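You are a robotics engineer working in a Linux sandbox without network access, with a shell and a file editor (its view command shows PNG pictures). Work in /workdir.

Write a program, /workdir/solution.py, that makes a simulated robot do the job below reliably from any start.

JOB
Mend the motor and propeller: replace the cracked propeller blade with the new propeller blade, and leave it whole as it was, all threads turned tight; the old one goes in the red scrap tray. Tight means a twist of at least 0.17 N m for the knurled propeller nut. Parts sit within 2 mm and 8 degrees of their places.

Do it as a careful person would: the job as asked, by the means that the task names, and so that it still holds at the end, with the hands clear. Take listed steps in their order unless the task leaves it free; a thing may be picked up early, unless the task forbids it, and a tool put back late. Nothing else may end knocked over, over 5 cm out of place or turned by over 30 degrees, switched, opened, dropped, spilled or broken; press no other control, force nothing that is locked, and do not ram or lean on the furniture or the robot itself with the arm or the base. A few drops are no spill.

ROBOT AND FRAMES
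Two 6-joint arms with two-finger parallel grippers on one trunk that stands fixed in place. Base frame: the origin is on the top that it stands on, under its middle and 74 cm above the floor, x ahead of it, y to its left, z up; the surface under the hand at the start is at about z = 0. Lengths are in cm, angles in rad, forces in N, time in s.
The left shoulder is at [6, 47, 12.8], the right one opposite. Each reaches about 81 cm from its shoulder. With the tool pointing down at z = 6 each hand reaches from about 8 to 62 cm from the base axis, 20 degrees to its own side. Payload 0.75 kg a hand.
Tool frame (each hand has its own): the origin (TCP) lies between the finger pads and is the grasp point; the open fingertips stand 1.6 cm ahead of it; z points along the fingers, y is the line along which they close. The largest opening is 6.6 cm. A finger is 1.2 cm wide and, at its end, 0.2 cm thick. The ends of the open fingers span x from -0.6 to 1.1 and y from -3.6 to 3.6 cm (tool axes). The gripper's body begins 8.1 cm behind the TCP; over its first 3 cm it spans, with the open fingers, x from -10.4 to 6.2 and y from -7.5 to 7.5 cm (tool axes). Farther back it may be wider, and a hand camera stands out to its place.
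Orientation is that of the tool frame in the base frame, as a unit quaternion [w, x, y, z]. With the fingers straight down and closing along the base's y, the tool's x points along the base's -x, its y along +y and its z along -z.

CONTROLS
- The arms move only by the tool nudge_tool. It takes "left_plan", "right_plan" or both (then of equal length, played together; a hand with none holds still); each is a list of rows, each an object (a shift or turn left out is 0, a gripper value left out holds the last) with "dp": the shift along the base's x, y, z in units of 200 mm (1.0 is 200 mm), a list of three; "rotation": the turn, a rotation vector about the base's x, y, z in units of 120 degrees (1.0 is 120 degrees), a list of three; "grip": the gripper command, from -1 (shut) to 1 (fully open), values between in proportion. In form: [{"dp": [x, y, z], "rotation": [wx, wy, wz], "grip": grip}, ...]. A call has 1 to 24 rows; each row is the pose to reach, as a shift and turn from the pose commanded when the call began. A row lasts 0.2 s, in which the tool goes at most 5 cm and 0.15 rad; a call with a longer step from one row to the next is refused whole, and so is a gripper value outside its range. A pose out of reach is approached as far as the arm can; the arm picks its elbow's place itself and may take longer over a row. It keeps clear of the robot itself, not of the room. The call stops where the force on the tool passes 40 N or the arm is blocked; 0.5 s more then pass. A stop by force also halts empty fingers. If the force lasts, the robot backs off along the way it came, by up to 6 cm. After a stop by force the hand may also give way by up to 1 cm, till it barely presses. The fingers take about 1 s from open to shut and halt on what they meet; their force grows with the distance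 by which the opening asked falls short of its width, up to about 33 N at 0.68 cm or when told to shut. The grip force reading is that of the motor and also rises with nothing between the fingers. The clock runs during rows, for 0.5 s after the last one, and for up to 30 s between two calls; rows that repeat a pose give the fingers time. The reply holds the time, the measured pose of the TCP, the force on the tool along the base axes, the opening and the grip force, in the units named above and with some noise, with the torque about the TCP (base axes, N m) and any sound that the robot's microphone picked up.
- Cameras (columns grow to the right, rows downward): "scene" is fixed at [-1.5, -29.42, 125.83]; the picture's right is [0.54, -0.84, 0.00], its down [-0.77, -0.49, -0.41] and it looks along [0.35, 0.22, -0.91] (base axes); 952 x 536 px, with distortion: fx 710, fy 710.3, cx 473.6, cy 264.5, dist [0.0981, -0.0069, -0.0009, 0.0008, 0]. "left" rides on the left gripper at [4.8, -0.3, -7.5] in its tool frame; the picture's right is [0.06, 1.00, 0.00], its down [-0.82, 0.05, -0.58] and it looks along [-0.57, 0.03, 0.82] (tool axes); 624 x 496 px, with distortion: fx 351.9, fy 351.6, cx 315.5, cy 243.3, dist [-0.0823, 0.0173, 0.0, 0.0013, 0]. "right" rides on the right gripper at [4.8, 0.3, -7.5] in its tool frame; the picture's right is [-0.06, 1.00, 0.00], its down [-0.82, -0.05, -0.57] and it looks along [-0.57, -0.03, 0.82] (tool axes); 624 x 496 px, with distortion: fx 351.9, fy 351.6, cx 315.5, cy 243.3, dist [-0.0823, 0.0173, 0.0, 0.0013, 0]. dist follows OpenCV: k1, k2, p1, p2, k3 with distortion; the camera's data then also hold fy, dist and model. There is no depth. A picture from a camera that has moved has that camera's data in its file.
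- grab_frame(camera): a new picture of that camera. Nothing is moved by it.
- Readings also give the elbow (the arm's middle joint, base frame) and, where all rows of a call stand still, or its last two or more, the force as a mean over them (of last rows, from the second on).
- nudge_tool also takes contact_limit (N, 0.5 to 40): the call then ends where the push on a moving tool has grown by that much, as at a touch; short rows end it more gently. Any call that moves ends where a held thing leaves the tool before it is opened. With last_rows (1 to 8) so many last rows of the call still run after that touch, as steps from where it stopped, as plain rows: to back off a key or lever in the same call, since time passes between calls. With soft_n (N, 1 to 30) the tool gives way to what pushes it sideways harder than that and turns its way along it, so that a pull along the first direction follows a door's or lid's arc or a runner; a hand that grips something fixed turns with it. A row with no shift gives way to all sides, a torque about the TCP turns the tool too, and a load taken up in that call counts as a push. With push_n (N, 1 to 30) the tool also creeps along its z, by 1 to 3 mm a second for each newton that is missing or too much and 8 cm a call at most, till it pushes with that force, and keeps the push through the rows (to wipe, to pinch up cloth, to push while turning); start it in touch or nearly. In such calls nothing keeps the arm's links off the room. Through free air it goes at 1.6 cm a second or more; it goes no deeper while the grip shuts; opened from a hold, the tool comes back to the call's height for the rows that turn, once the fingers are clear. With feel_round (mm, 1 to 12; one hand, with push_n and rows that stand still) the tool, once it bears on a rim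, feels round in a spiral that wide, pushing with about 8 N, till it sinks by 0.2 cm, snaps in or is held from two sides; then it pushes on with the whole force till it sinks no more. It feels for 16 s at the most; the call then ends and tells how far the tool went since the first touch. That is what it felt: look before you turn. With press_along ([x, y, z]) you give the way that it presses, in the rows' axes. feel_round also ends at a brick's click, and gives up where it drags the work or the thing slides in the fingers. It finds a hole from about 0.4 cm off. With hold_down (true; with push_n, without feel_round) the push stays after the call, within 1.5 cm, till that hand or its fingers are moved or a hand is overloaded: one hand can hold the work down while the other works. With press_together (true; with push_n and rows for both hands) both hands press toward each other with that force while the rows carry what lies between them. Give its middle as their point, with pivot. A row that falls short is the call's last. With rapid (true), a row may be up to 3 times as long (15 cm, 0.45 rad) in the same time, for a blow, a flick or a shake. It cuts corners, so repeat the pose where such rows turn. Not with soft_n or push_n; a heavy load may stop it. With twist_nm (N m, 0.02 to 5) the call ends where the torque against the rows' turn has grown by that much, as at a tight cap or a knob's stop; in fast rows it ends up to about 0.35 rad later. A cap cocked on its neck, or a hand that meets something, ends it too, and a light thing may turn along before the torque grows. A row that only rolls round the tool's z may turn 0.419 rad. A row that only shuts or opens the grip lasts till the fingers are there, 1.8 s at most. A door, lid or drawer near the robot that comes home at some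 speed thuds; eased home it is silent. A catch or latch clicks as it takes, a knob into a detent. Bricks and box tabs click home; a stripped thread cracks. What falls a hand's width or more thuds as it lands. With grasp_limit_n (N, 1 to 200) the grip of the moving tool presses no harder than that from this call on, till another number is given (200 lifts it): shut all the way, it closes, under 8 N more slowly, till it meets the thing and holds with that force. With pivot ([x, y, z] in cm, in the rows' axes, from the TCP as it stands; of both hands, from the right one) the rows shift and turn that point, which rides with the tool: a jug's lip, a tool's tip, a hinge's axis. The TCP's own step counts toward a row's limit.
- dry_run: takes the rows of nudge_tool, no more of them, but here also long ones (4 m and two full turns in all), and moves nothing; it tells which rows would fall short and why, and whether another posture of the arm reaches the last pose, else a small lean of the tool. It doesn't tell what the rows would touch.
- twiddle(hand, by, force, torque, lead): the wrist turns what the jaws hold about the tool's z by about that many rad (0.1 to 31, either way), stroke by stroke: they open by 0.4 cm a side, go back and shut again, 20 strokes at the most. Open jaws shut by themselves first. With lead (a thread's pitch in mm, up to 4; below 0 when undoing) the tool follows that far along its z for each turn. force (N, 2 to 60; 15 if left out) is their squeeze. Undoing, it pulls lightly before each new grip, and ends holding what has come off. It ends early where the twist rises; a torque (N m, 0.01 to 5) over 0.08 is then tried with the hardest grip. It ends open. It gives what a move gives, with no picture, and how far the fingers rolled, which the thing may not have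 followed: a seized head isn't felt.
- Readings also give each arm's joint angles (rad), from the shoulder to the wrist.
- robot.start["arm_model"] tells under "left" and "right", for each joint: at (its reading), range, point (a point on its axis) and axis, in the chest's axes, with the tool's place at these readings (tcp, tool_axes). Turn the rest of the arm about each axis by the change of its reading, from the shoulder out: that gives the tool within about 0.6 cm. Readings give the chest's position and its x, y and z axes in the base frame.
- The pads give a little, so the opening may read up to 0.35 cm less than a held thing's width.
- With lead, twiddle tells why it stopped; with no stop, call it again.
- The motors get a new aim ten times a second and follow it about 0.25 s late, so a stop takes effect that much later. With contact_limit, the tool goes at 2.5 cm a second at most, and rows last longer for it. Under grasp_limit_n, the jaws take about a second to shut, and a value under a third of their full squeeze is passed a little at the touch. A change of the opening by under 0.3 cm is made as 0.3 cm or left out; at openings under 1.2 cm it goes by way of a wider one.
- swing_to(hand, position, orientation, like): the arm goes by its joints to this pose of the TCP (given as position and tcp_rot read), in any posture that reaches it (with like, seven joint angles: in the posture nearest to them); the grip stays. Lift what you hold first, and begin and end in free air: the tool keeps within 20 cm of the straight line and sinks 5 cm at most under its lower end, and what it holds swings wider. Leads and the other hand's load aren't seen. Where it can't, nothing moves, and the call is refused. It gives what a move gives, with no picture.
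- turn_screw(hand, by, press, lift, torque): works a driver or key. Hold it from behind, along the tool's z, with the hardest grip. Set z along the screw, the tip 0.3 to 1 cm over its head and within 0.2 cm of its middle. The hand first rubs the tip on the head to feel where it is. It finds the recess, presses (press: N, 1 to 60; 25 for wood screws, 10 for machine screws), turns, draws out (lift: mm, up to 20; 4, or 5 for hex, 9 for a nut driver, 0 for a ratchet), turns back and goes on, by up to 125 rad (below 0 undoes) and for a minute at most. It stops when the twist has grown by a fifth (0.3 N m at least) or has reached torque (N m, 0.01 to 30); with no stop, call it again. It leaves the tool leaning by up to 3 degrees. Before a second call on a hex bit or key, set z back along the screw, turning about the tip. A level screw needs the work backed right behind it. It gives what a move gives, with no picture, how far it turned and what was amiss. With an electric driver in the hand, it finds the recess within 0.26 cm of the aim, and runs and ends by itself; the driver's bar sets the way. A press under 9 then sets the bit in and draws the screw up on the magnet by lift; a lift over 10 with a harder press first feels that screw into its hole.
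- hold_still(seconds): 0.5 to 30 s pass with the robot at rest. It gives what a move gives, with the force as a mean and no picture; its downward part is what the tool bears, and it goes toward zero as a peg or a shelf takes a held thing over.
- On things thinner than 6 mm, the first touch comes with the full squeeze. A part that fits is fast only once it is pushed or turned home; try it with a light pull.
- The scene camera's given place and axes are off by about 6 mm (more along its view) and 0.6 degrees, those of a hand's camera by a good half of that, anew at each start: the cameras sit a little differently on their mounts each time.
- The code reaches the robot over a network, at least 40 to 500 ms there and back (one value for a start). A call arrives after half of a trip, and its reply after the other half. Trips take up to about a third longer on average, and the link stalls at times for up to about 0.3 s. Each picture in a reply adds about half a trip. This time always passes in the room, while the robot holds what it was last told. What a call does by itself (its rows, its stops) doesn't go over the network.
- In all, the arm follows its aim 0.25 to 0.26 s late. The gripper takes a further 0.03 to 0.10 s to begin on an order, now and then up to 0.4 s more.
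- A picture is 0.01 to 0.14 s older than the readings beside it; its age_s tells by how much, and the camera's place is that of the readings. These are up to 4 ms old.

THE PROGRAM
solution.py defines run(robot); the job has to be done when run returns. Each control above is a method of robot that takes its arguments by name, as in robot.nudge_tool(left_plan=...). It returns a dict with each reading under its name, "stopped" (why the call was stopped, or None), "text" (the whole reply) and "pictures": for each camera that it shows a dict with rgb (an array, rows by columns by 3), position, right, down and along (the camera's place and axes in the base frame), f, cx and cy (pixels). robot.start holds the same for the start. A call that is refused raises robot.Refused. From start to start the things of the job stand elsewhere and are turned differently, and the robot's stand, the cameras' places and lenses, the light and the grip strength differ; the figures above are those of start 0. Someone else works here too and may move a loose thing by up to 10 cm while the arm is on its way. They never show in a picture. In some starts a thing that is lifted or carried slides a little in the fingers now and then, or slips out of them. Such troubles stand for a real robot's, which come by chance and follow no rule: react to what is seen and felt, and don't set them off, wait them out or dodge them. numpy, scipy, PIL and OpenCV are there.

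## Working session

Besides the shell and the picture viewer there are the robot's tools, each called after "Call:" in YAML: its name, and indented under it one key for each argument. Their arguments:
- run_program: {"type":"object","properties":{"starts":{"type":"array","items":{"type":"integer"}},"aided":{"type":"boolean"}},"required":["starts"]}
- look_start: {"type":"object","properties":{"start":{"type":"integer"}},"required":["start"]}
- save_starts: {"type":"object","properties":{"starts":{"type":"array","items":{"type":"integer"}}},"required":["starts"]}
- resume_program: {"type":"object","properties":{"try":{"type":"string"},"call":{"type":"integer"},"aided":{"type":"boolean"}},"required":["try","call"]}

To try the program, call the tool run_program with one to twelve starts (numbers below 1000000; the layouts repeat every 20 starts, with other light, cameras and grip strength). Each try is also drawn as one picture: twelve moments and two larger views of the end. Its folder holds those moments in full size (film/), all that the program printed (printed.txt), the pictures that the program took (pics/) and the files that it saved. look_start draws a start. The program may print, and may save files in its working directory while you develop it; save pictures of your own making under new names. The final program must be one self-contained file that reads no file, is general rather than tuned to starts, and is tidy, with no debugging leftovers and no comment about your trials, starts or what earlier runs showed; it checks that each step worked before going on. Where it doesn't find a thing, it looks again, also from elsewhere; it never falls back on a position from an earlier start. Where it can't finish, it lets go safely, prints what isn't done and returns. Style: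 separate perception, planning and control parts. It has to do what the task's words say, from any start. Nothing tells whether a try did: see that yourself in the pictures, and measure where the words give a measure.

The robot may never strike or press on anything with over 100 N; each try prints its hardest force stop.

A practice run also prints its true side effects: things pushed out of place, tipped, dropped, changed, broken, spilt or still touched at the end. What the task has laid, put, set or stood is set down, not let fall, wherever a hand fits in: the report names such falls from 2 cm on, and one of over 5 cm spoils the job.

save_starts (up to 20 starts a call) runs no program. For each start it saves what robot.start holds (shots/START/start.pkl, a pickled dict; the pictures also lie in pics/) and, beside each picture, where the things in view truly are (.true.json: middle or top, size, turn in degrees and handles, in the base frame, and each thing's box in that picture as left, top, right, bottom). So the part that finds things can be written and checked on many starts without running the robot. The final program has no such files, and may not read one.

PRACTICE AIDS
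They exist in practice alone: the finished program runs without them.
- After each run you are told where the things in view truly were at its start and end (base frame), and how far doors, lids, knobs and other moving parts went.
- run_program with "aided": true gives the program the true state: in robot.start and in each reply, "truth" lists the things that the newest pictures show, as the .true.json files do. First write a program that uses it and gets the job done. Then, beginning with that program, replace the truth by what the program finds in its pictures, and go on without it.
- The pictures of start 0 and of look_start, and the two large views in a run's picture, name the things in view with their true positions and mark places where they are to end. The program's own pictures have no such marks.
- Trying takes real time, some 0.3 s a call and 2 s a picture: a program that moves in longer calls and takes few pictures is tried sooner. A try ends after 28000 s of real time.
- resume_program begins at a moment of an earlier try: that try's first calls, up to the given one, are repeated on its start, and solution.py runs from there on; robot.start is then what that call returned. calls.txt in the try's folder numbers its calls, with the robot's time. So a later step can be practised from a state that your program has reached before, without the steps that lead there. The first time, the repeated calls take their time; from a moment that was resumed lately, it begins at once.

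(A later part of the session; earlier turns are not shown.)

View /workdir/tmp/scene0.png

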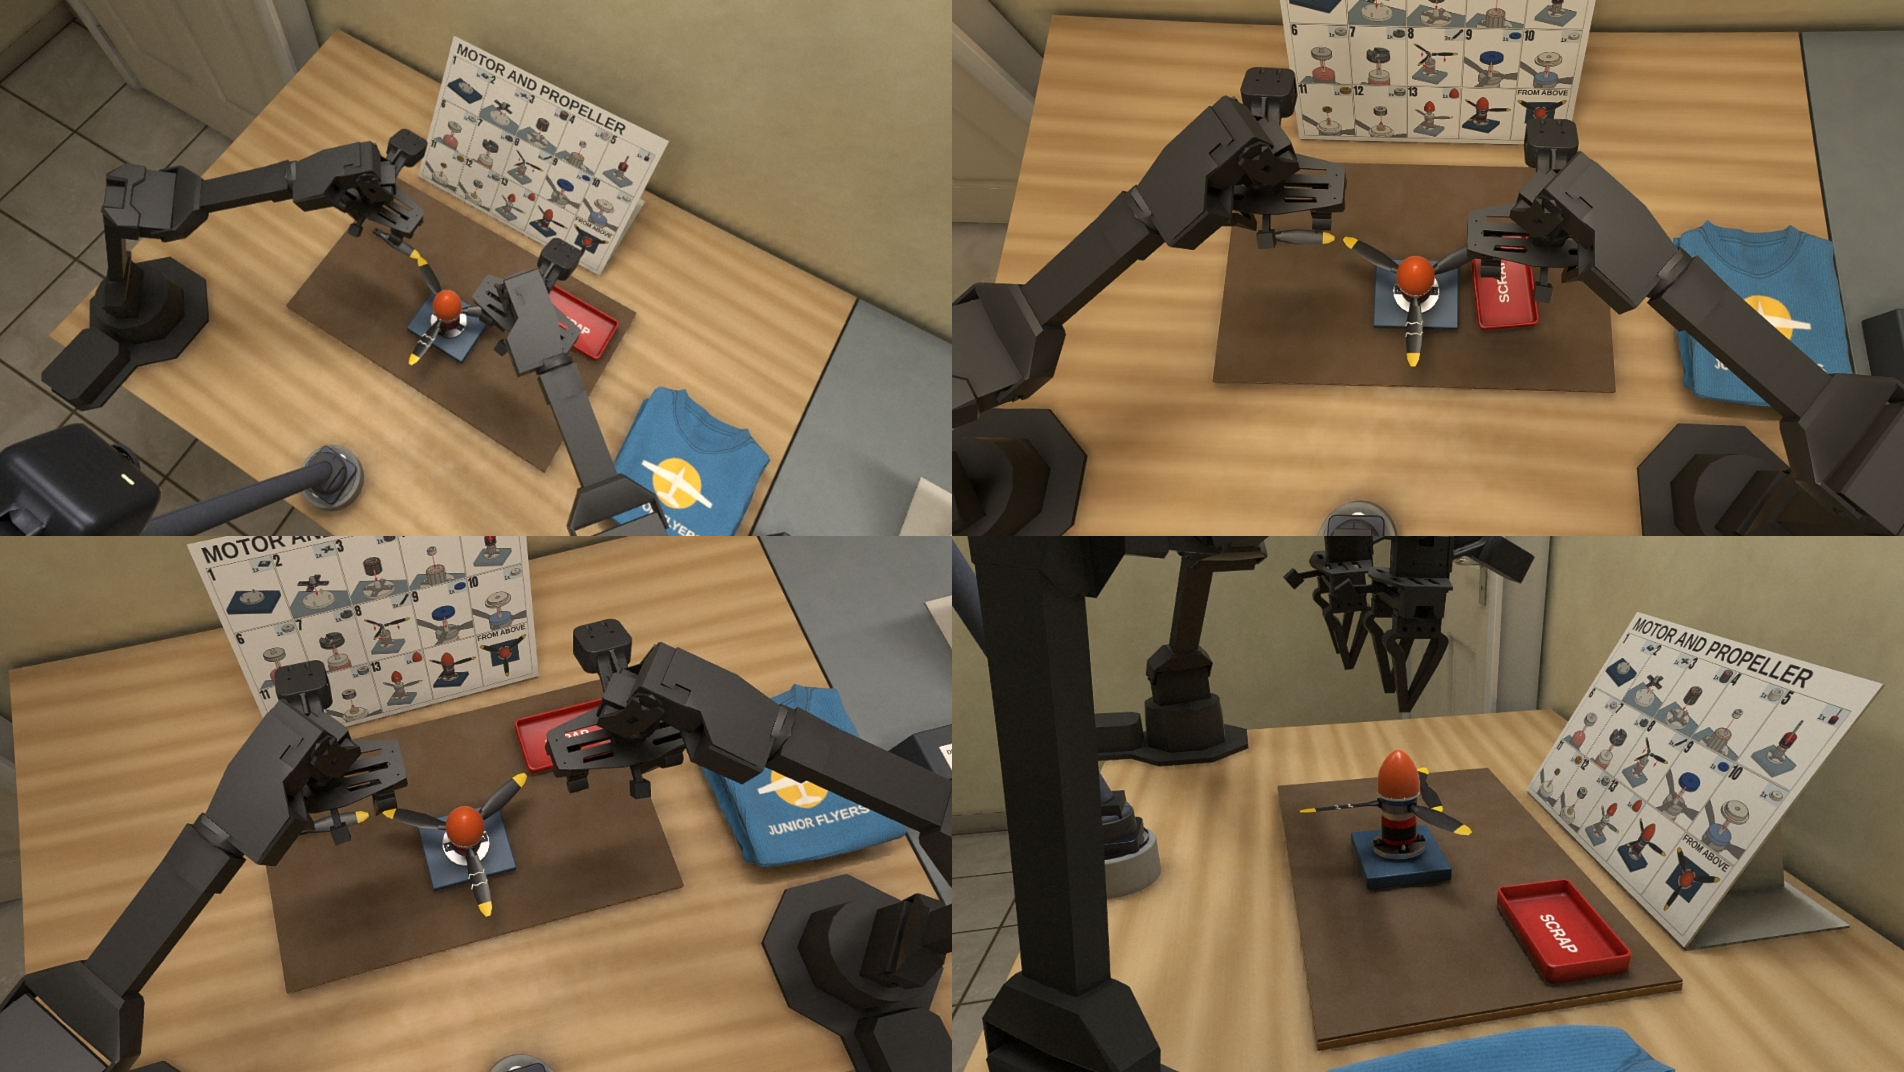

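View /workdir/tmp/scene4.png

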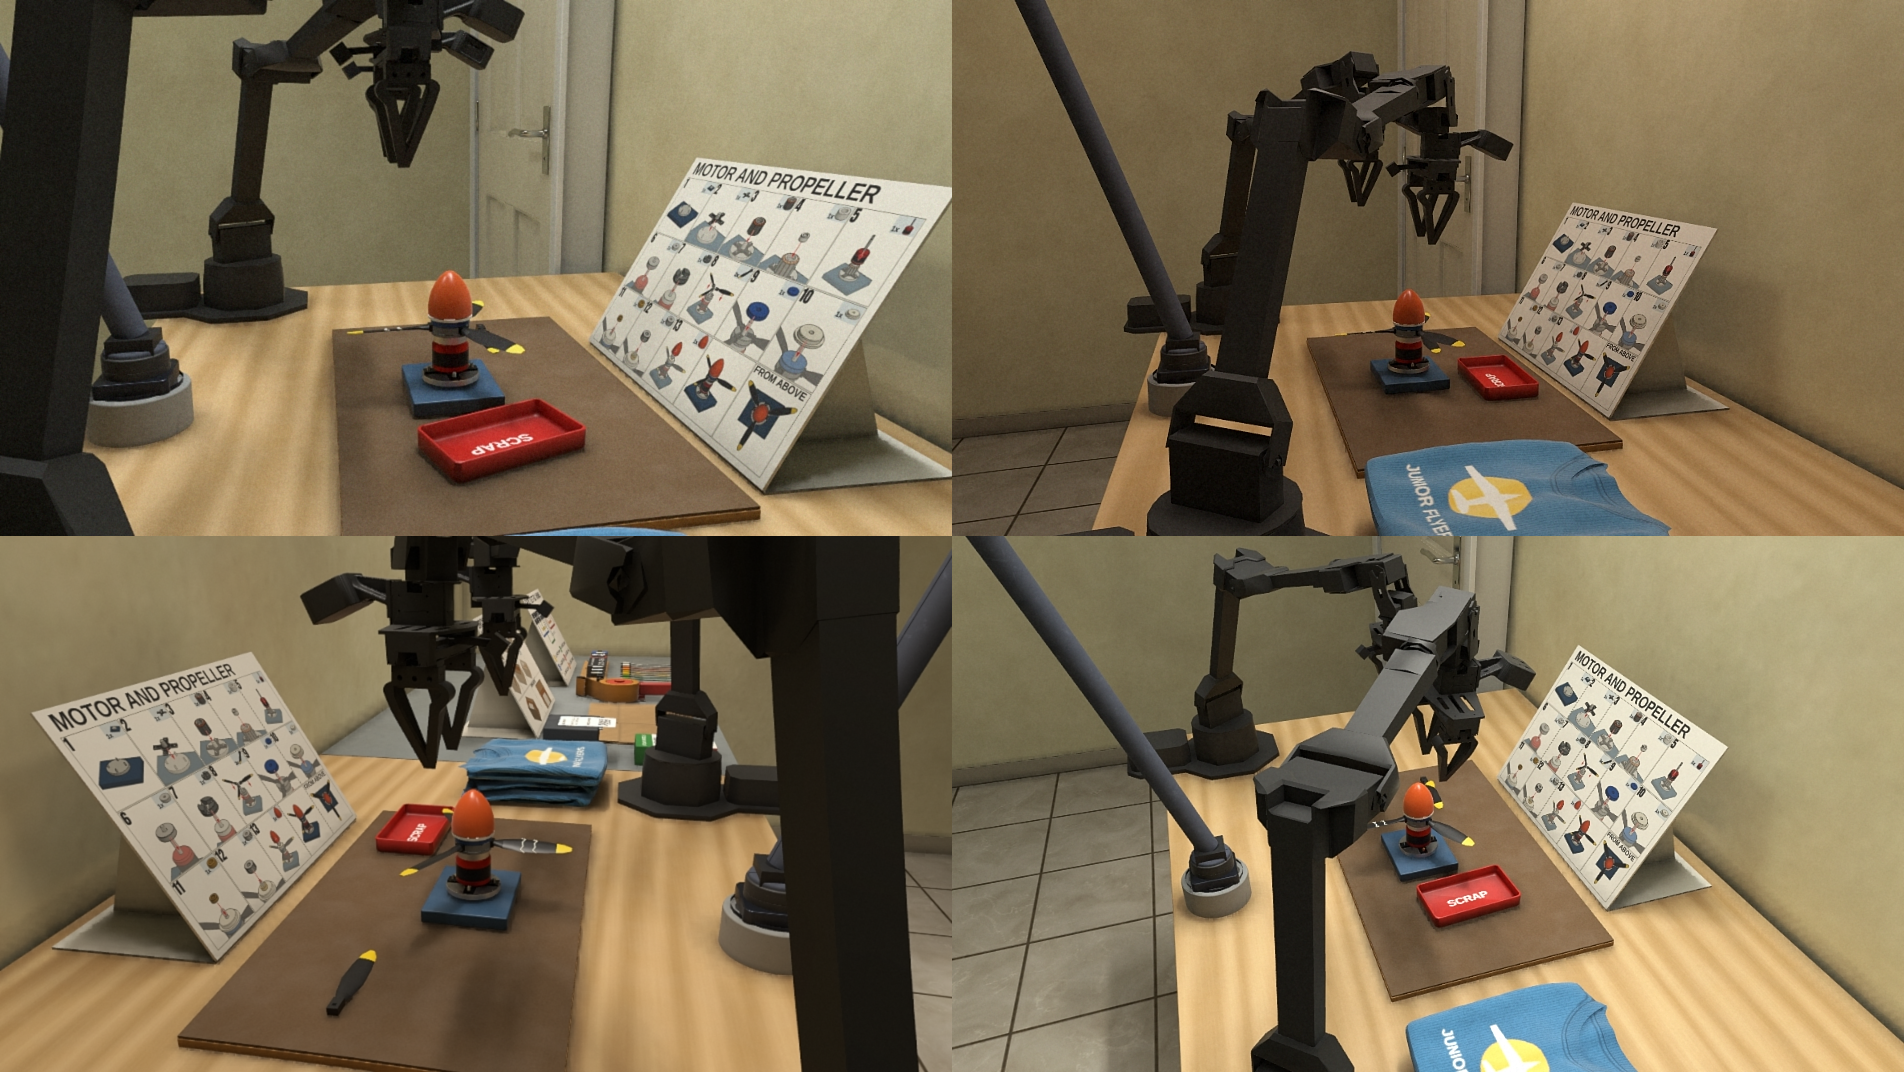

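View /workdir/tmp/scene12.png

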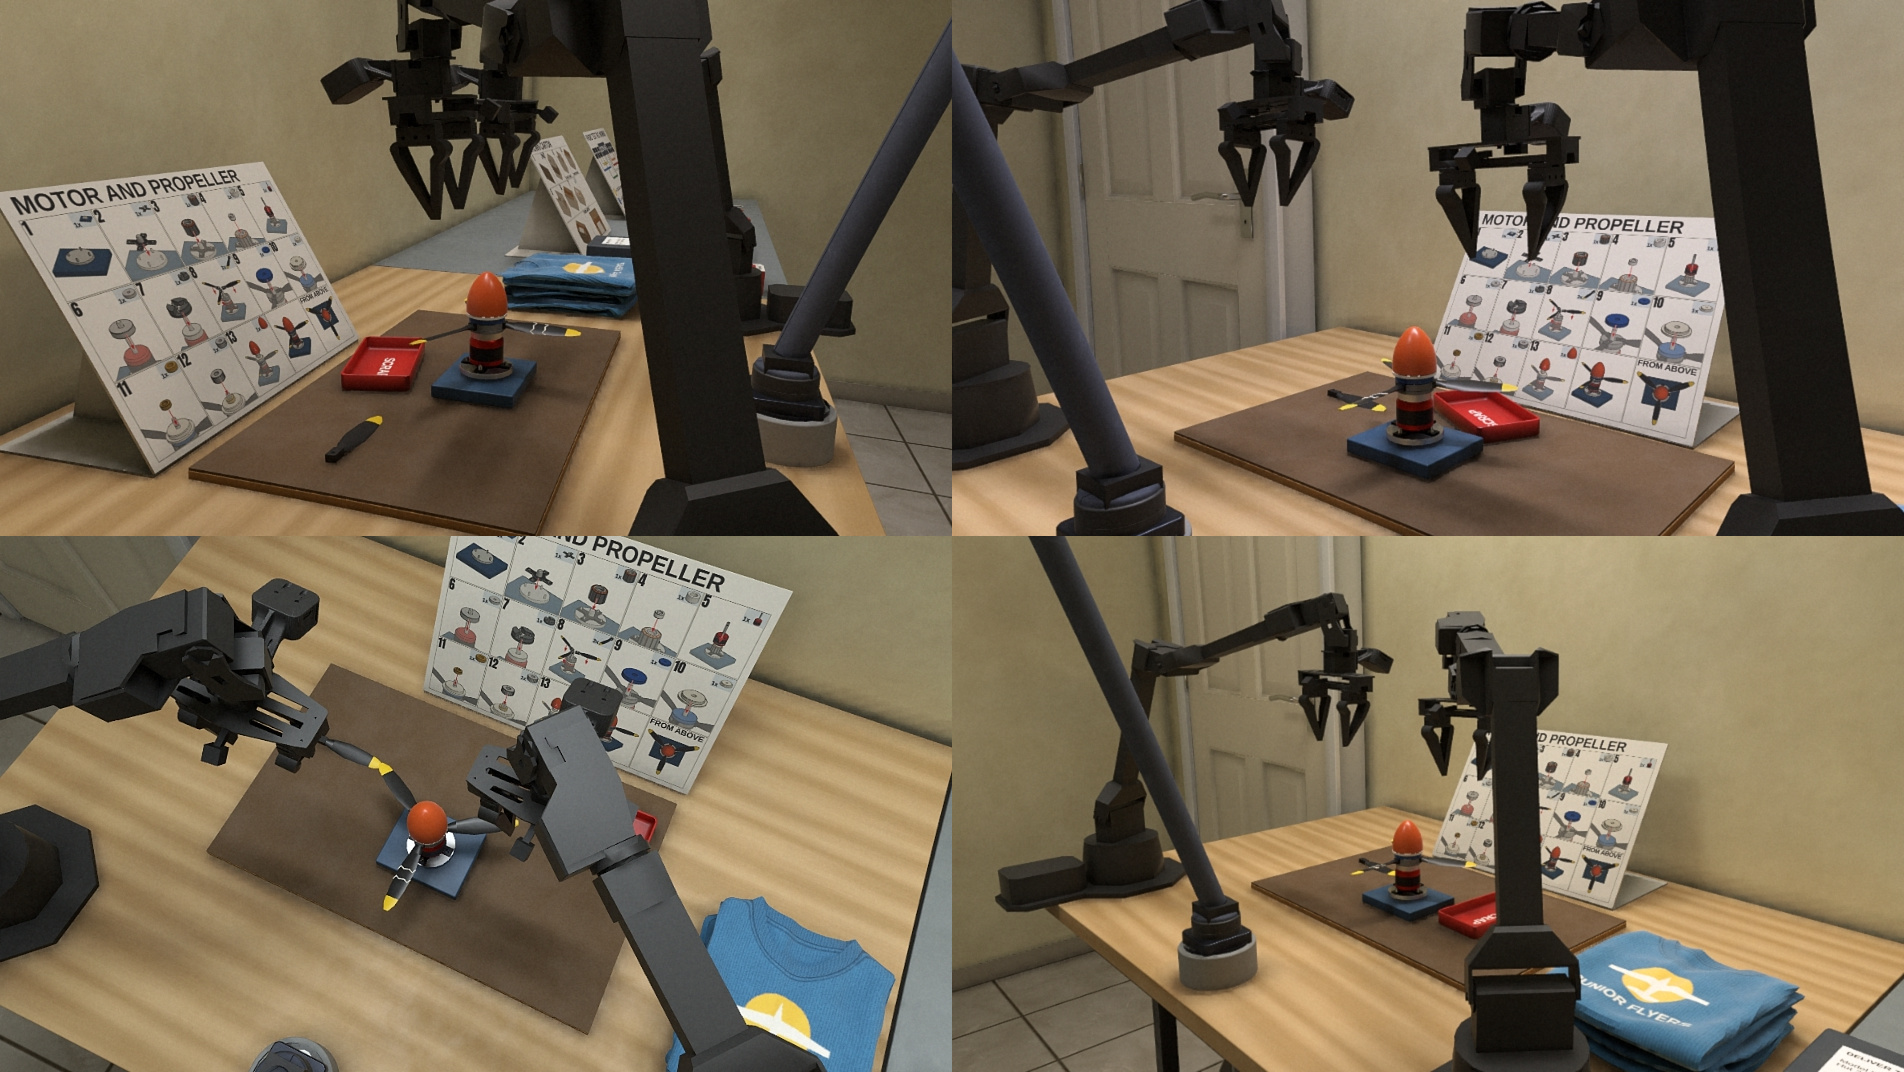

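```bash
cd /workdir; python3 -c "
import pickle,numpy as np
for s in range(20):
    d=pickle.load(open(f'shots/{s}/start.pkl','rb'))
    p=d['pictures']
    print(s,d['left_position'],d['right_position'],d['chest position'],'| scene',p['scene']['position'],p['scene']['f'],p['scene']['rgb'].shape,'| hand',p['left']['f'],p['left']['rgb'].shape,p['left']['dist'], d['arm_model']['left']['point'][1])
"
```

```text
0 [33.55, 11.42, 26.08] [30.61, -17.76, 26.19] [0.0, -0.03, 12.81] | scene [ -1.5  -29.42 125.83] 710.0 (536, 952, 3) | hand 351.9 (496, 624, 3) [-0.0823  0.0173  0.      0.0013  0.    ] [6.0, 47.0, 0.0]
1 [34.61, 7.82, 26.09] [29.78, -19.16, 26.3] [0.01, 0.0, 12.8] | scene [ 8.07 -7.86 95.71] 666.7 (536, 952, 3) | hand 351.9 (496, 624, 3) [-0.0823  0.0173  0.      0.0013  0.    ] [6.0, 47.0, 0.0]
2 [33.48, 11.79, 26.13] [30.78, -17.58, 26.19] [-0.01, 0.0, 12.8] | scene [ 7.62  3.94 94.96] 681.4 (536, 952, 3) | hand 351.9 (496, 624, 3) [-0.0823  0.0173  0.      0.0013  0.    ] [6.0, 47.0, 0.0]
3 [28.87, 3.65, 26.02] [31.1, -16.95, 26.16] [0.0, 0.01, 12.79] | scene [ 16.94 -81.69  43.89] 710.0 (536, 952, 3) | hand 351.9 (496, 624, 3) [-0.0823  0.0173  0.      0.0013  0.    ] [6.0, 47.0, 0.0]
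4 [27.79, 8.48, 28.64] [27.01, -10.61, 29.97] [-0.01, 0.01, 12.81] | scene [ 19.89 -77.19  33.11] 710.0 (536, 952, 3) | hand 351.9 (496, 624, 3) [-0.0823  0.0173  0.      0.0013  0.    ] [6.0, 47.0, 0.0]
5 [27.53, 9.19, 29.71] [33.78, -10.67, 26.09] [0.01, 0.01, 12.81] | scene [   6.18 -105.53   38.91] 710.0 (536, 952, 3) | hand 351.9 (496, 624, 3) [-0.0823  0.0173  0.      0.0013  0.    ] [6.0, 47.0, 0.0]
6 [32.43, 14.3, 26.11] [32.12, -15.0, 26.14] [-0.0, 0.0, 12.79] | scene [17.34 71.67 42.22] 688.1 (536, 952, 3) | hand 351.9 (496, 624, 3) [-0.0823  0.0173  0.      0.0013  0.    ] [6.0, 47.0, 0.0]
7 [33.55, 11.51, 26.03] [31.25, -16.86, 29.13] [0.01, -0.0, 12.81] | scene [  3.38 -93.16  75.47] 710.0 (536, 952, 3) | hand 351.9 (496, 624, 3) [-0.0823  0.0173  0.      0.0013  0.    ] [6.0, 47.0, 0.0]
8 [32.38, 14.52, 26.12] [32.5, -13.98, 26.14] [-0.02, -0.0, 12.79] | scene [  5.47 -15.98 130.16] 710.0 (536, 952, 3) | hand 351.9 (496, 624, 3) [-0.0823  0.0173  0.      0.0013  0.    ] [6.0, 47.0, 0.0]
9 [27.89, 8.01, 29.87] [30.3, -18.42, 26.23] [-0.02, 0.0, 12.8] | scene [-22.82  48.69  42.85] 710.0 (536, 952, 3) | hand 351.9 (496, 624, 3) [-0.0823  0.0173  0.      0.0013  0.    ] [6.0, 47.0, 0.0]
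10 [32.31, 14.62, 26.16] [30.4, -18.22, 26.2] [-0.01, -0.01, 12.79] | scene [ 7.81 -2.33 95.47] 684.9 (536, 952, 3) | hand 351.9 (496, 624, 3) [-0.0823  0.0173  0.      0.0013  0.    ] [6.0, 47.0, 0.0]
11 [34.5, 8.27, 25.96] [27.69, -22.06, 30.81] [-0.0, 0.01, 12.79] | scene [ -6.02   1.67 127.18] 710.0 (536, 952, 3) | hand 351.9 (496, 624, 3) [-0.0823  0.0173  0.      0.0013  0.    ] [6.0, 47.0, 0.0]
12 [33.48, 11.7, 26.12] [33.51, -11.44, 26.11] [0.0, 0.0, 12.79] | scene [ 9.05 77.21 35.2 ] 710.0 (536, 952, 3) | hand 351.9 (496, 624, 3) [-0.0823  0.0173  0.      0.0013  0.    ] [6.0, 47.0, 0.0]
13 [25.75, 13.31, 30.28] [32.66, -13.64, 26.07] [-0.02, 0.01, 12.8] | scene [-25.02 -51.18  31.89] 710.0 (536, 952, 3) | hand 351.9 (496, 624, 3) [-0.0823  0.0173  0.      0.0013  0.    ] [6.0, 47.0, 0.0]
14 [26.47, 11.92, 30.37] [31.54, -16.2, 26.21] [-0.01, -0.01, 12.81] | scene [  5.77 -20.88  93.41] 710.0 (536, 952, 3) | hand 351.9 (496, 624, 3) [-0.0823  0.0173  0.      0.0013  0.    ] [6.0, 47.0, 0.0]
15 [27.25, 9.98, 29.12] [32.85, -13.18, 26.18] [0.01, -0.01, 12.8] | scene [-40.39 -83.5   44.22] 710.0 (536, 952, 3) | hand 351.9 (496, 624, 3) [-0.0823  0.0173  0.      0.0013  0.    ] [6.0, 47.0, 0.0]
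16 [34.2, 9.34, 26.01] [26.16, -12.47, 30.61] [0.01, 0.01, 12.82] | scene [ -6.51  57.69 110.17] 710.0 (536, 952, 3) | hand 351.9 (496, 624, 3) [-0.0823  0.0173  0.      0.0013  0.    ] [6.0, 47.0, 0.0]
17 [32.03, 15.27, 26.13] [32.03, -15.08, 26.18] [-0.01, -0.01, 12.82] | scene [ 20.74 -78.88  39.47] 710.0 (536, 952, 3) | hand 351.9 (496, 624, 3) [-0.0823  0.0173  0.      0.0013  0.    ] [6.0, 47.0, 0.0]
18 [28.09, 7.44, 30.23] [34.4, -23.81, 26.23] [-0.01, 0.02, 12.78] | scene [   2.27 -116.96   35.81] 710.0 (536, 952, 3) | hand 351.9 (496, 624, 3) [-0.0823  0.0173  0.      0.0013  0.    ] [6.0, 47.0, 0.0]
19 [32.54, 14.13, 26.06] [32.44, -14.23, 26.13] [0.0, -0.01, 12.8] | scene [ 17.3  -18.17  96.36] 710.0 (536, 952, 3) | hand 351.9 (496, 624, 3) [-0.0823  0.0173  0.      0.0013  0.    ] [6.0, 47.0, 0.0]
```

```bash
cd /workdir; cat > lib0.py <<'EOF'
import numpy as np, pickle, cv2, time
from scipy.spatial.transform import Rotation as Rot

def q2R(q): return Rot.from_quat([q[1],q[2],q[3],q[0]]).as_matrix()
def R2q(R):
    q=Rot.from_matrix(R).as_quat(); return [float(q[3]),float(q[0]),float(q[1]),float(q[2])]
DOWN=np.diag([-1.,1.,-1.])
def Rz(a): return Rot.from_rotvec([0,0,a]).as_matrix()
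def Ry(a): return Rot.from_rotvec([0,a,0]).as_matrix()
def Rx(a): return Rot.from_rotvec([a,0,0]).as_matrix()
D=np.radians
LOG=[]
class Arm:
    def __init__(s,robot,hand):
        s.robot=robot; s.h=hand; s.r=robot.start
        s.cp=np.array(s.r[hand+'_position'],float); s.cR=q2R(s.r[hand+'_tcp_rot'])
    @property
    def p(s): return np.array(s.r[s.h+'_position'],float)
    @property
    def R(s): return q2R(s.r[s.h+'_tcp_rot'])
    def rows(s,p,R,step=4.0,astep=0.13,grip=None,hold=0):
        dp=np.asarray(p,float)-s.cp; rv=Rot.from_matrix(R@s.cR.T).as_rotvec()
        n=max(1,int(np.ceil(max(np.linalg.norm(dp)/step,np.linalg.norm(rv)/astep))))
        out=[]
        for k in list(range(1,n+1))+[n]*hold:
            row={'dp':list(dp*k/n/20),'rotation':list(rv*k/n/D(120))}
            if grip is not None: row['grip']=grip
            out.append(row)
        return out
    def go(s,p,R=None,step=4.0,astep=0.13,grip=None,hold=0,**kw):
        R=s.cR if R is None else R
        rows=s.rows(p,R,step,astep,grip,hold)
        if len(rows)>24:
            rv=Rot.from_matrix(R@s.cR.T).as_rotvec()
            s.go((s.cp+p)/2,Rot.from_rotvec(rv/2).as_matrix()@s.cR,step,astep,grip,0,**kw)
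            return s.go(p,R,step,astep,grip,hold,**kw)
        s.r=s.robot.nudge_tool(**{s.h+'_plan':rows},**kw)
        s.cp=np.array(p,float); s.cR=R
        s.show()
        return s.r
    def show(s,tag=''):
        r=s.r;h=s.h
        print(tag,h,'t',r['t'],'cmd',s.cp.round(2),'p',s.p,'rerr',np.degrees(Rot.from_matrix(s.R@s.cR.T).as_rotvec()).round(2),'F',r[h+'_ft_force'],'M',r[h+'_moment'],'w',r[h+'_gripper_width'],r[h+'_grasp_force'],'stop',r['stopped'],list(r.get('pictures',{}) or []))
def snap(robot,cam,name):
    r=robot.grab_frame(camera=cam)
    LOG.append((name,cam,r))
    pickle.dump(r,open(f'{name}.pkl','wb'))
    cv2.imwrite(f'{name}.png',r['pictures'][cam]['rgb'][...,::-1])
    return r
EOF
cat > body.py <<'EOF'
def run(robot):
    L=Arm(robot,'left'); R=Arm(robot,'right')
    r=R.go([25,-30,28],DOWN)
    print(r['text']); print(r.keys())
    # leaflet
    for i,(p,pitch) in enumerate([([50,4,22],-75),([52,-8,22],-75),([50,-2,14],-70),([50,8,14],-70)]):
        L.go(p,Ry(D(pitch))@Rz(D(0))@DOWN)
        r=snap(robot,'left',f'leaf{i}')
    print(r['text']); print(r.keys())
    L.go([40,10,26],DOWN)
    L.go([33,-1.5,20],DOWN); snap(robot,'left','top0')
    L.go([33,-1.5,18],Rz(D(-60))@DOWN); snap(robot,'left','top1')
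    L.go([33,6,18],Rz(D(-90))@Ry(D(-40))@DOWN); snap(robot,'left','side0')
    L.go([32,5,13],Rz(D(-90))@Ry(D(-70))@DOWN); snap(robot,'left','side1')
    L.go([33,12,20],Rz(D(-90))@Ry(D(-40))@DOWN)
    L.go([41.5,16.4,15],Rz(D(-90))@DOWN)
    L.go([41.5,16.4,6],Rz(D(-90))@DOWN); snap(robot,'left','blade0')
    L.go([41.5,18.4,5],DOWN); snap(robot,'left','blade1')
EOF
cat lib0.py body.py > solution.py
```

```text
(no output)
```

Call:
run_program:
  starts: [0]
  aided: true

```text
start 0: the program ran to its end; ended at 27 s after 24 calls; force stops 0; side effects: none; picture: runs/002_start0/film.png
truly, at the start (base frame, cm): black cross mount middle [33.0, -1.5, 4.8], turned -90.0 degrees; red motor bell middle [33.0, -1.5, 8.8], turned -90.0 degrees; silver drive collar middle [33.0, -1.5, 8.2], turned -90.0 degrees; grey propeller hub middle [33.0, -1.5, 9.2], turned 180.0 degrees; propeller blade middle [41.5, 16.4, 1.5], turned -90.0 degrees; propeller blade middle [36.1, -6.8, 9.3], turned -60.0 degrees; propeller blade middle [36.1, 3.8, 9.3], turned 60.0 degrees; blue hub plate middle [33.0, -1.5, 10.1], turned -90.0 degrees; white spinner back plate middle [33.0, -1.5, 10.9], turned -90.0 degrees; orange spinner middle [33.0, -1.5, 13.3], turned -90.0 degrees; cracked propeller blade middle [26.9, -1.5, 9.3], turned -180.0 degrees; red scrap tray top [45.5, -20.5, 1.6], turned 90.0 degrees; motor stand middle [33.0, -1.5, 3.0], turned -90.0 degrees; red scrap tray middle [45.5, -20.5, 2.3], turned -90.0 degrees; motor building board middle [37.0, -1.5, 0.6], turned -90.0 degrees; blue club t-shirt middle [30.0, -48.2, 5.3], its own corners (two of the hem, then the upper outer ends) [[42.1, -46.1, 5.5], [41.7, -52.6, 5.0], [33.0, -55.3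, 5.1], [33.5, -41.0, 5.3]], the middle of its top edge [42.6, -48.2, 4.9], 27% lying open
truly, at the end (base frame, cm): black cross mount middle [33.0, -1.5, 4.8], turned -90.0 degrees; red motor bell middle [33.0, -1.5, 8.8], turned -88.0 degrees; grey propeller hub middle [33.0, -1.5, 9.2], turned -178.0 degrees; propeller blade middle [41.5, 16.4, 1.5], turned -90.0 degrees; propeller blade middle [36.4, -6.6, 9.3], turned -55.0 degrees; propeller blade middle [36.0, 3.8, 9.3], turned 59.0 degrees; white spinner back plate middle [33.0, -1.5, 10.9], turned -88.0 degrees; orange spinner middle [33.0, -1.5, 13.3], turned -88.0 degrees; cracked propeller blade middle [26.9, -1.9, 9.3], turned -175.0 degrees; red scrap tray top [45.5, -20.5, 1.6], turned 90.0 degrees; motor building board middle [37.0, -1.5, 0.6], turned -90.0 degrees; motor stand middle [33.0, -1.5, 3.0], turned -90.0 degrees; blue club t-shirt middle [30.0, -48.2, 5.3], its own corners (two of the hem, then the upper outer ends) [[42.1, -46.1, 5.5], [41.7, -52.6, 5.0], [33.0, -55.3, 5.1], [33.5, -41.0, 5.3]], the middle of its top edge [42.6, -48.2, 4.9], 27% lying open; motor leaflet middle [66.6, 1.0, 13.3], turned -89.0 degrees; folded blue t-shirt middle [31.0, -48.8, 3.1], turned -89.0 degrees; folded blue t-shirt middle [31.8, -48.3, 1.0], turned -91.0 degrees
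 the tool's z of: [2.269, -3.665]
chest position: [0.0, -0.03, 12.81]
chest axes: [[1.0, 0.0, 0.0], [0.0, 1.0, 0.0], [0.0, 0.0, 1.0]]
dict_keys(['stopped', 'text', 't', 'left_position', 'left_tcp_rot', 'left_ft_force', 'left_moment', 'left_gripper_width', 'left_grasp_force', 'left_joint angles', 'left_elbow', 'right_position', 'right_tcp_rot', 'right_ft_force', 'right_moment', 'right_gripper_width', 'right_grasp_force', 'right_joint angles', 'right_elbow', "right joints allow a turn about the tool's z of", 'chest position', 'chest axes', 'truth', 'pictures'])
 left t 4.2 cmd [50.  4. 22.] p [49.84  4.13 22.17] rerr [ 0.22  0.53 -0.85] F [-1.5, 2.7, 1.6] M [0.04, 0.05, 0.15] w 6.6 0.1 stop None []
 left t 5.7 cmd [52. -8. 22.] p [51.59 -5.92 21.88] rerr [ 0.36  0.11 -1.03] F [-1.9, 5.1, 0.0] M [-0.04, -0.11, -0.13] w 6.6 0.1 stop None []
 left t 7.1 cmd [50. -2. 14.] p [49.35 -0.52 11.59] rerr [ 1.92  0.62 -0.75] F [5.1, -10.5, -3.2] M [0.04, 0.05, 0.12] w 6.6 0.1 stop None []
 left t 8.4 cmd [50.  8. 14.] p [49.62  9.81 12.46] rerr [ 1.54  0.62 -0.6 ] F [4.8, -6.1, -2.5] M [0.02, -0.01, 0.12] w 6.6 0.0 stop None []
taken
dict_keys(['stopped', 'text', 'taken', 'truth', 'pictures'])
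 left t 11.0 cmd [40. 10. 26.] p [39.53 12.11 26.28] rerr [-0.34 -0.57  0.11] F [-8.8, 9.2, -6.7] M [-0.03, -0.13, 0.03] w 6.6 0.1 stop None []
 left t 12.4 cmd [33.  -1.5 20. ] p [32.43  0.88 20.05] rerr [-0.34 -0.11  0.  ] F [-7.1, 11.9, -6.2] M [-0.16, -0.03, -0.02] w 6.6 0.1 stop None []
 left t 14.8 cmd [33.  -1.5 18. ] p [32.49  0.4  16.83] rerr [0.92 1.59 0.25] F [6.9, -13.5, 4.1] M [0.09, 0.09, -0.01] w 6.6 0.0 stop None []
 left t 16.9 cmd [33.  6. 18.] p [32.35  7.9  17.33] rerr [ 1.18  2.23 -0.98] F [6.1, -6.1, 0.6] M [0.09, 0.08, -0.11] w 6.6 0.2 stop None []
 left t 18.7 cmd [32.  5. 13.] p [31.44  7.07 13.81] rerr [-0.12  0.15 -1.2 ] F [-0.8, -0.7, 3.2] M [0.17, -0.03, 0.09] w 6.6 0.1 stop None []
 left t 20.4 cmd [33. 12. 20.] p [32.25 14.08 19.17] rerr [ 0.23  2.87 -0.87] F [-0.4, -0.8, -3.9] M [-0.1, -0.07, 0.11] w 6.6 0.1 stop None []
 left t 22.1 cmd [41.5 16.4 15. ] p [40.71 18.74 15.4 ] rerr [-0.73  1.7   0.16] F [-6.5, 6.7, -3.3] M [-0.07, -0.07, -0.01] w 6.6 0.1 stop None []
 left t 23.3 cmd [41.5 16.4  6. ] p [40.82 18.53  7.06] rerr [-0.73  1.22  0.32] F [2.1, -1.1, 2.4] M [0.1, 0.13, 0.0] w 6.6 0.1 stop None []
 left t 26.5 cmd [41.5 18.4  5. ] p [40.67 20.44  4.26] rerr [ 0.46  1.15 -0.34] F [6.6, -4.3, -0.8] M [0.03, 0.14, 0.02] w 6.6 0.1 stop None []
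```

```bash
cd /workdir; ls runs/002_start0 runs/002_start0/*/; head -50 runs/002_start0/printed.txt; cat runs/002_start0/calls.txt | cut -c1-200
```

```text
runs/002_start0:
blade0.pkl
blade0.png
blade1.pkl
blade1.png
calls.txt
film
film.png
leaf0.pkl
leaf0.png
leaf1.pkl
leaf1.png
leaf2.pkl
leaf2.png
leaf3.pkl
leaf3.png
pics
printed.txt
side0.pkl
side0.png
side1.pkl
side1.png
solution.py
top0.pkl
top0.png
top1.pkl
top1.png

runs/002_start0/film/:
00_0s.png
01_0s.png
02_6s.png
03_6s.png
04_11s.png
05_11s.png
06_17s.png
07_17s.png
08_22s.png
09_22s.png
10_27s.png
11_27s.png

runs/002_start0/pics/:
000_left.json
000_left.png
000_right.json
000_right.png
000_scene.json
000_scene.png
003_left.json
003_left.png
006_left.json
006_left.png
008_left.json
008_left.png
010_left.json
010_left.png
014_left.json
014_left.png
016_left.json
016_left.png
019_left.json
019_left.png
021_left.json
021_left.png
026_left.json
026_left.png
028_left.json
028_left.png
 right t 1.4 cmd [ 25. -30.  28.] p [ 25.23 -29.69  28.06] rerr [ 0.    0.23 -0.11] F [2.8, 2.0, 3.0] M [0.08, -0.15, 0.0] w 6.6 0.0 stop None []
t: 1.4
left_position: [33.57, 11.39, 26.06]
left_tcp_rot: [-0.004, -0.001, 1.0, 0.004]
left_ft_force: [2.7, -2.0, 2.0]
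left_moment: [0.15, 0.06, 0.02]
left_gripper_width: 6.6
left_grasp_force: 0.1
left_joint angles: [0.911, 0.363, 0.0, 0.962, 0.002, 1.831, 0.913]
left_elbow: [15.89, 34.19, 38.69]
right_position: [25.23, -29.69, 28.06]
right_tcp_rot: [-0.002, 0.001, 1.0, 0.0]
right_ft_force: [2.8, 2.0, 3.0]
right_moment: [0.08, -0.15, 0.0]
right_gripper_width: 6.6
right_grasp_force: 0.0
right_joint angles: [0.73, -0.318, 0.0, 1.724, 0.003, 1.737, 0.731]
right_elbow: [3.31, -49.51, 43.17]
right joints allow a turn about the tool's z of: [2.269, -3.665]
chest position: [0.0, -0.03, 12.81]
chest axes: [[1.0, 0.0, 0.0], [0.0, 1.0, 0.0], [0.0, 0.0, 1.0]]
dict_keys(['stopped', 'text', 't', 'left_position', 'left_tcp_rot', 'left_ft_force', 'left_moment', 'left_gripper_width', 'left_grasp_force', 'left_joint angles', 'left_elbow', 'right_position', 'right_tcp_rot', 'right_ft_force', 'right_moment', 'right_gripper_width', 'right_grasp_force', 'right_joint angles', 'right_elbow', "right joints allow a turn about the tool's z of", 'chest position', 'chest axes', 'truth', 'pictures'])
 left t 4.2 cmd [50.  4. 22.] p [49.84  4.13 22.17] rerr [ 0.22  0.53 -0.85] F [-1.5, 2.7, 1.6] M [0.04, 0.05, 0.15] w 6.6 0.1 stop None []
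 left t 5.7 cmd [52. -8. 22.] p [51.59 -5.92 21.88] rerr [ 0.36  0.11 -1.03] F [-1.9, 5.1, 0.0] M [-0.04, -0.11, -0.13] w 6.6 0.1 stop None []
 left t 7.1 cmd [50. -2. 14.] p [49.35 -0.52 11.59] rerr [ 1.92  0.62 -0.75] F [5.1, -10.5, -3.2] M [0.04, 0.05, 0.12] w 6.6 0.1 stop None []
 left t 8.4 cmd [50.  8. 14.] p [49.62  9.81 12.46] rerr [ 1.54  0.62 -0.6 ] F [4.8, -6.1, -2.5] M [0.02, -0.01, 0.12] w 6.6 0.0 stop None []
taken
dict_keys(['stopped', 'text', 'taken', 'truth', 'pictures'])
 left t 11.0 cmd [40. 10. 26.] p [39.53 12.11 26.28] rerr [-0.34 -0.57  0.11] F [-8.8, 9.2, -6.7] M [-0.03, -0.13, 0.03] w 6.6 0.1 stop None []
 left t 12.4 cmd [33.  -1.5 20. ] p [32.43  0.88 20.05] rerr [-0.34 -0.11  0.  ] F [-7.1, 11.9, -6.2] M [-0.16, -0.03, -0.02] w 6.6 0.1 stop None []
 left t 14.8 cmd [33.  -1.5 18. ] p [32.49  0.4  16.83] rerr [0.92 1.59 0.25] F [6.9, -13.5, 4.1] M [0.09, 0.09, -0.01] w 6.6 0.0 stop None []
 left t 16.9 cmd [33.  6. 18.] p [32.35  7.9  17.33] rerr [ 1.18  2.23 -0.98] F [6.1, -6.1, 0.6] M [0.09, 0.08, -0.11] w 6.6 0.2 stop None []
 left t 18.7 cmd [32.  5. 13.] p [31.44  7.07 13.81] rerr [-0.12  0.15 -1.2 ] F [-0.8, -0.7, 3.2] M [0.17, -0.03, 0.09] w 6.6 0.1 stop None []
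 left t 20.4 cmd [33. 12. 20.] p [32.25 14.08 19.17] rerr [ 0.23  2.87 -0.87] F [-0.4, -0.8, -3.9] M [-0.1, -0.07, 0.11] w 6.6 0.1 stop None []
 left t 22.1 cmd [41.5 16.4 15. ] p [40.71 18.74 15.4 ] rerr [-0.73  1.7   0.16] F [-6.5, 6.7, -3.3] M [-0.07, -0.07, -0.01] w 6.6 0.1 stop None []
 left t 23.3 cmd [41.5 16.4  6. ] p [40.82 18.53  7.06] rerr [-0.73  1.22  0.32] F [2.1, -1.1, 2.4] M [0.1, 0.13, 0.0] w 6.6 0.1 stop None []
 left t 26.5 cmd [41.5 18.4  5. ] p [40.67 20.44  4.26] rerr [ 0.46  1.15 -0.34] F [6.6, -4.3, -0.8] M [0.03, 0.14, 0.02] w 6.6 0.1 stop None []
1 1.4 s nudge_tool
2 4.2 s nudge_tool
3 4.2 s grab_frame
4 5.7 s nudge_tool
5 5.8 s grab_frame
6 7.1 s nudge_tool
7 7.2 s grab_frame
8 8.4 s nudge_tool
9 8.4 s grab_frame
10 11.0 s nudge_tool
11 12.4 s nudge_tool
12 12.4 s grab_frame
13 14.8 s nudge_tool
14 14.9 s grab_frame
15 16.9 s nudge_tool
16 16.9 s grab_frame
17 18.7 s nudge_tool
18 18.8 s grab_frame
19 20.4 s nudge_tool
20 22.1 s nudge_tool
21 23.3 s nudge_tool
22 23.3 s grab_frame
23 26.5 s nudge_tool
24 26.6 s grab_frame
```

View /workdir/runs/002_start0/film.png

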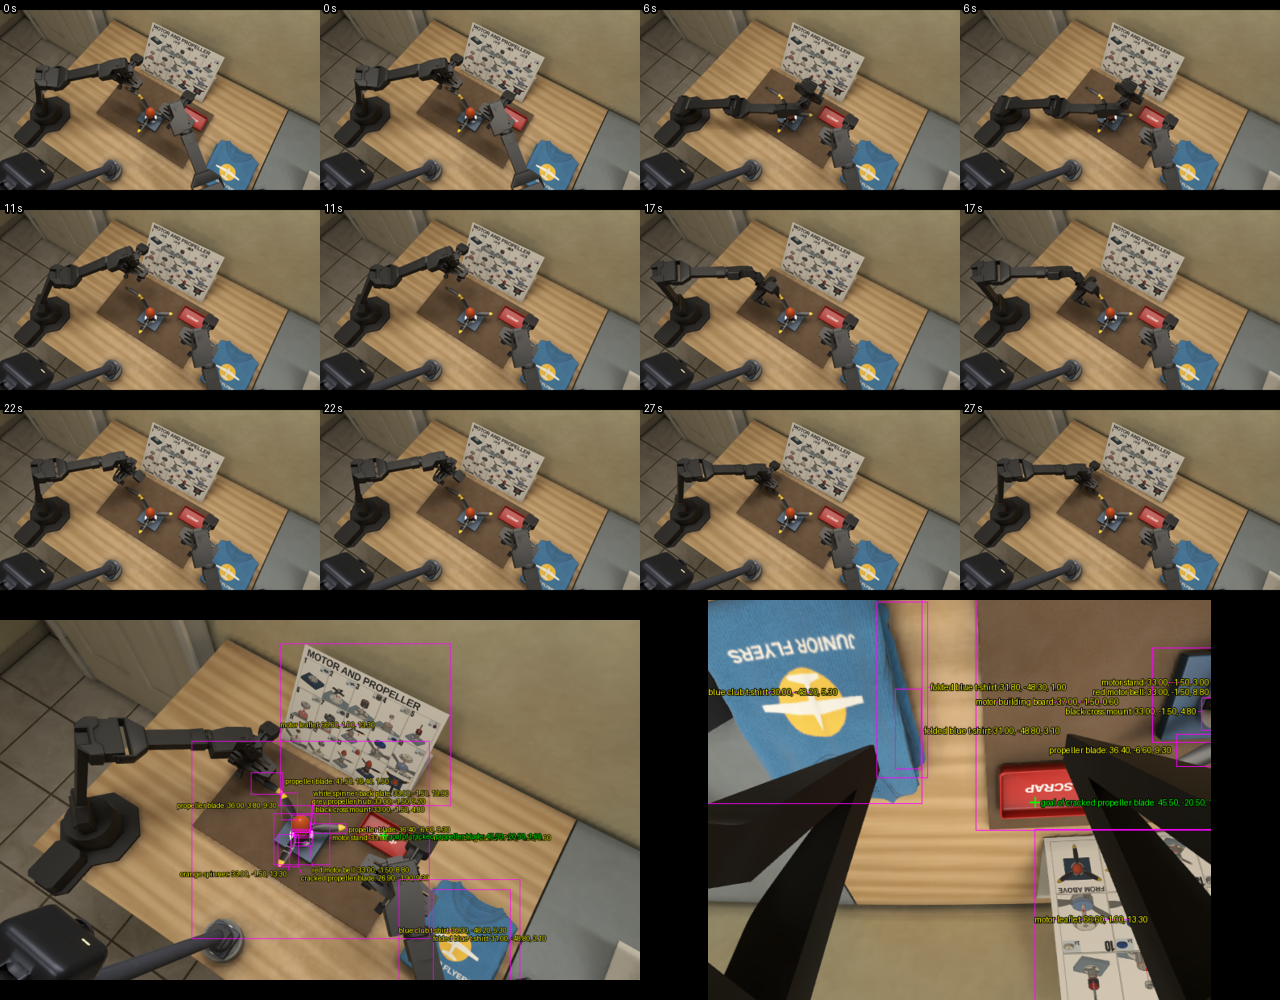

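```bash
cd /workdir; cat > mont.py <<'EOF'
import sys,cv2,numpy as np
def mont(files,out,cols=3,scale=1.0,crop=None,rot=False):
    ims=[]
    for f in files:
        im=cv2.imread(f) if isinstance(f,str) else f
        if crop: im=im[crop[1]:crop[3],crop[0]:crop[2]]
        if rot: im=im[::-1,::-1]
        im=cv2.resize(np.ascontiguousarray(im),None,fx=scale,fy=scale,interpolation=cv2.INTER_CUBIC if scale>1 else cv2.INTER_AREA)
        if isinstance(f,str): cv2.putText(im,f.split('/')[-1][:-4],(4,14),cv2.FONT_HERSHEY_SIMPLEX,0.5,(0,255,0),1)
        ims.append(im)
    h=max(i.shape[0] for i in ims);w=max(i.shape[1] for i in ims)
    rows=(len(ims)+cols-1)//cols
    W=np.zeros((rows*h,cols*w,3),np.uint8)
    for k,i in enumerate(ims): W[(k//cols)*h:(k//cols)*h+i.shape[0],(k%cols)*w:(k%cols)*w+i.shape[1]]=i
    cv2.imwrite(out,W)
if __name__=='__main__':
    import argparse
    a=argparse.ArgumentParser();a.add_argument('f',nargs='+');a.add_argument('-o',default='tmp/m.png');a.add_argument('-c',type=int,default=3);a.add_argument('-s',type=float,default=1.);a.add_argument('--crop');a.add_argument('-r',action='store_true')
    a=a.parse_args()
    mont(a.f,a.o,a.c,a.s,[int(x) for x in a.crop.split(',')] if a.crop else None,a.r)
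EOF
python3 mont.py runs/002_start0/leaf?.png -c 2 -s 1.5 -r -o tmp/m.png; python3 mont.py runs/002_start0/{top,side,blade}?.png -c 3 -r -o tmp/m2.png
```

```text
(no output)
```

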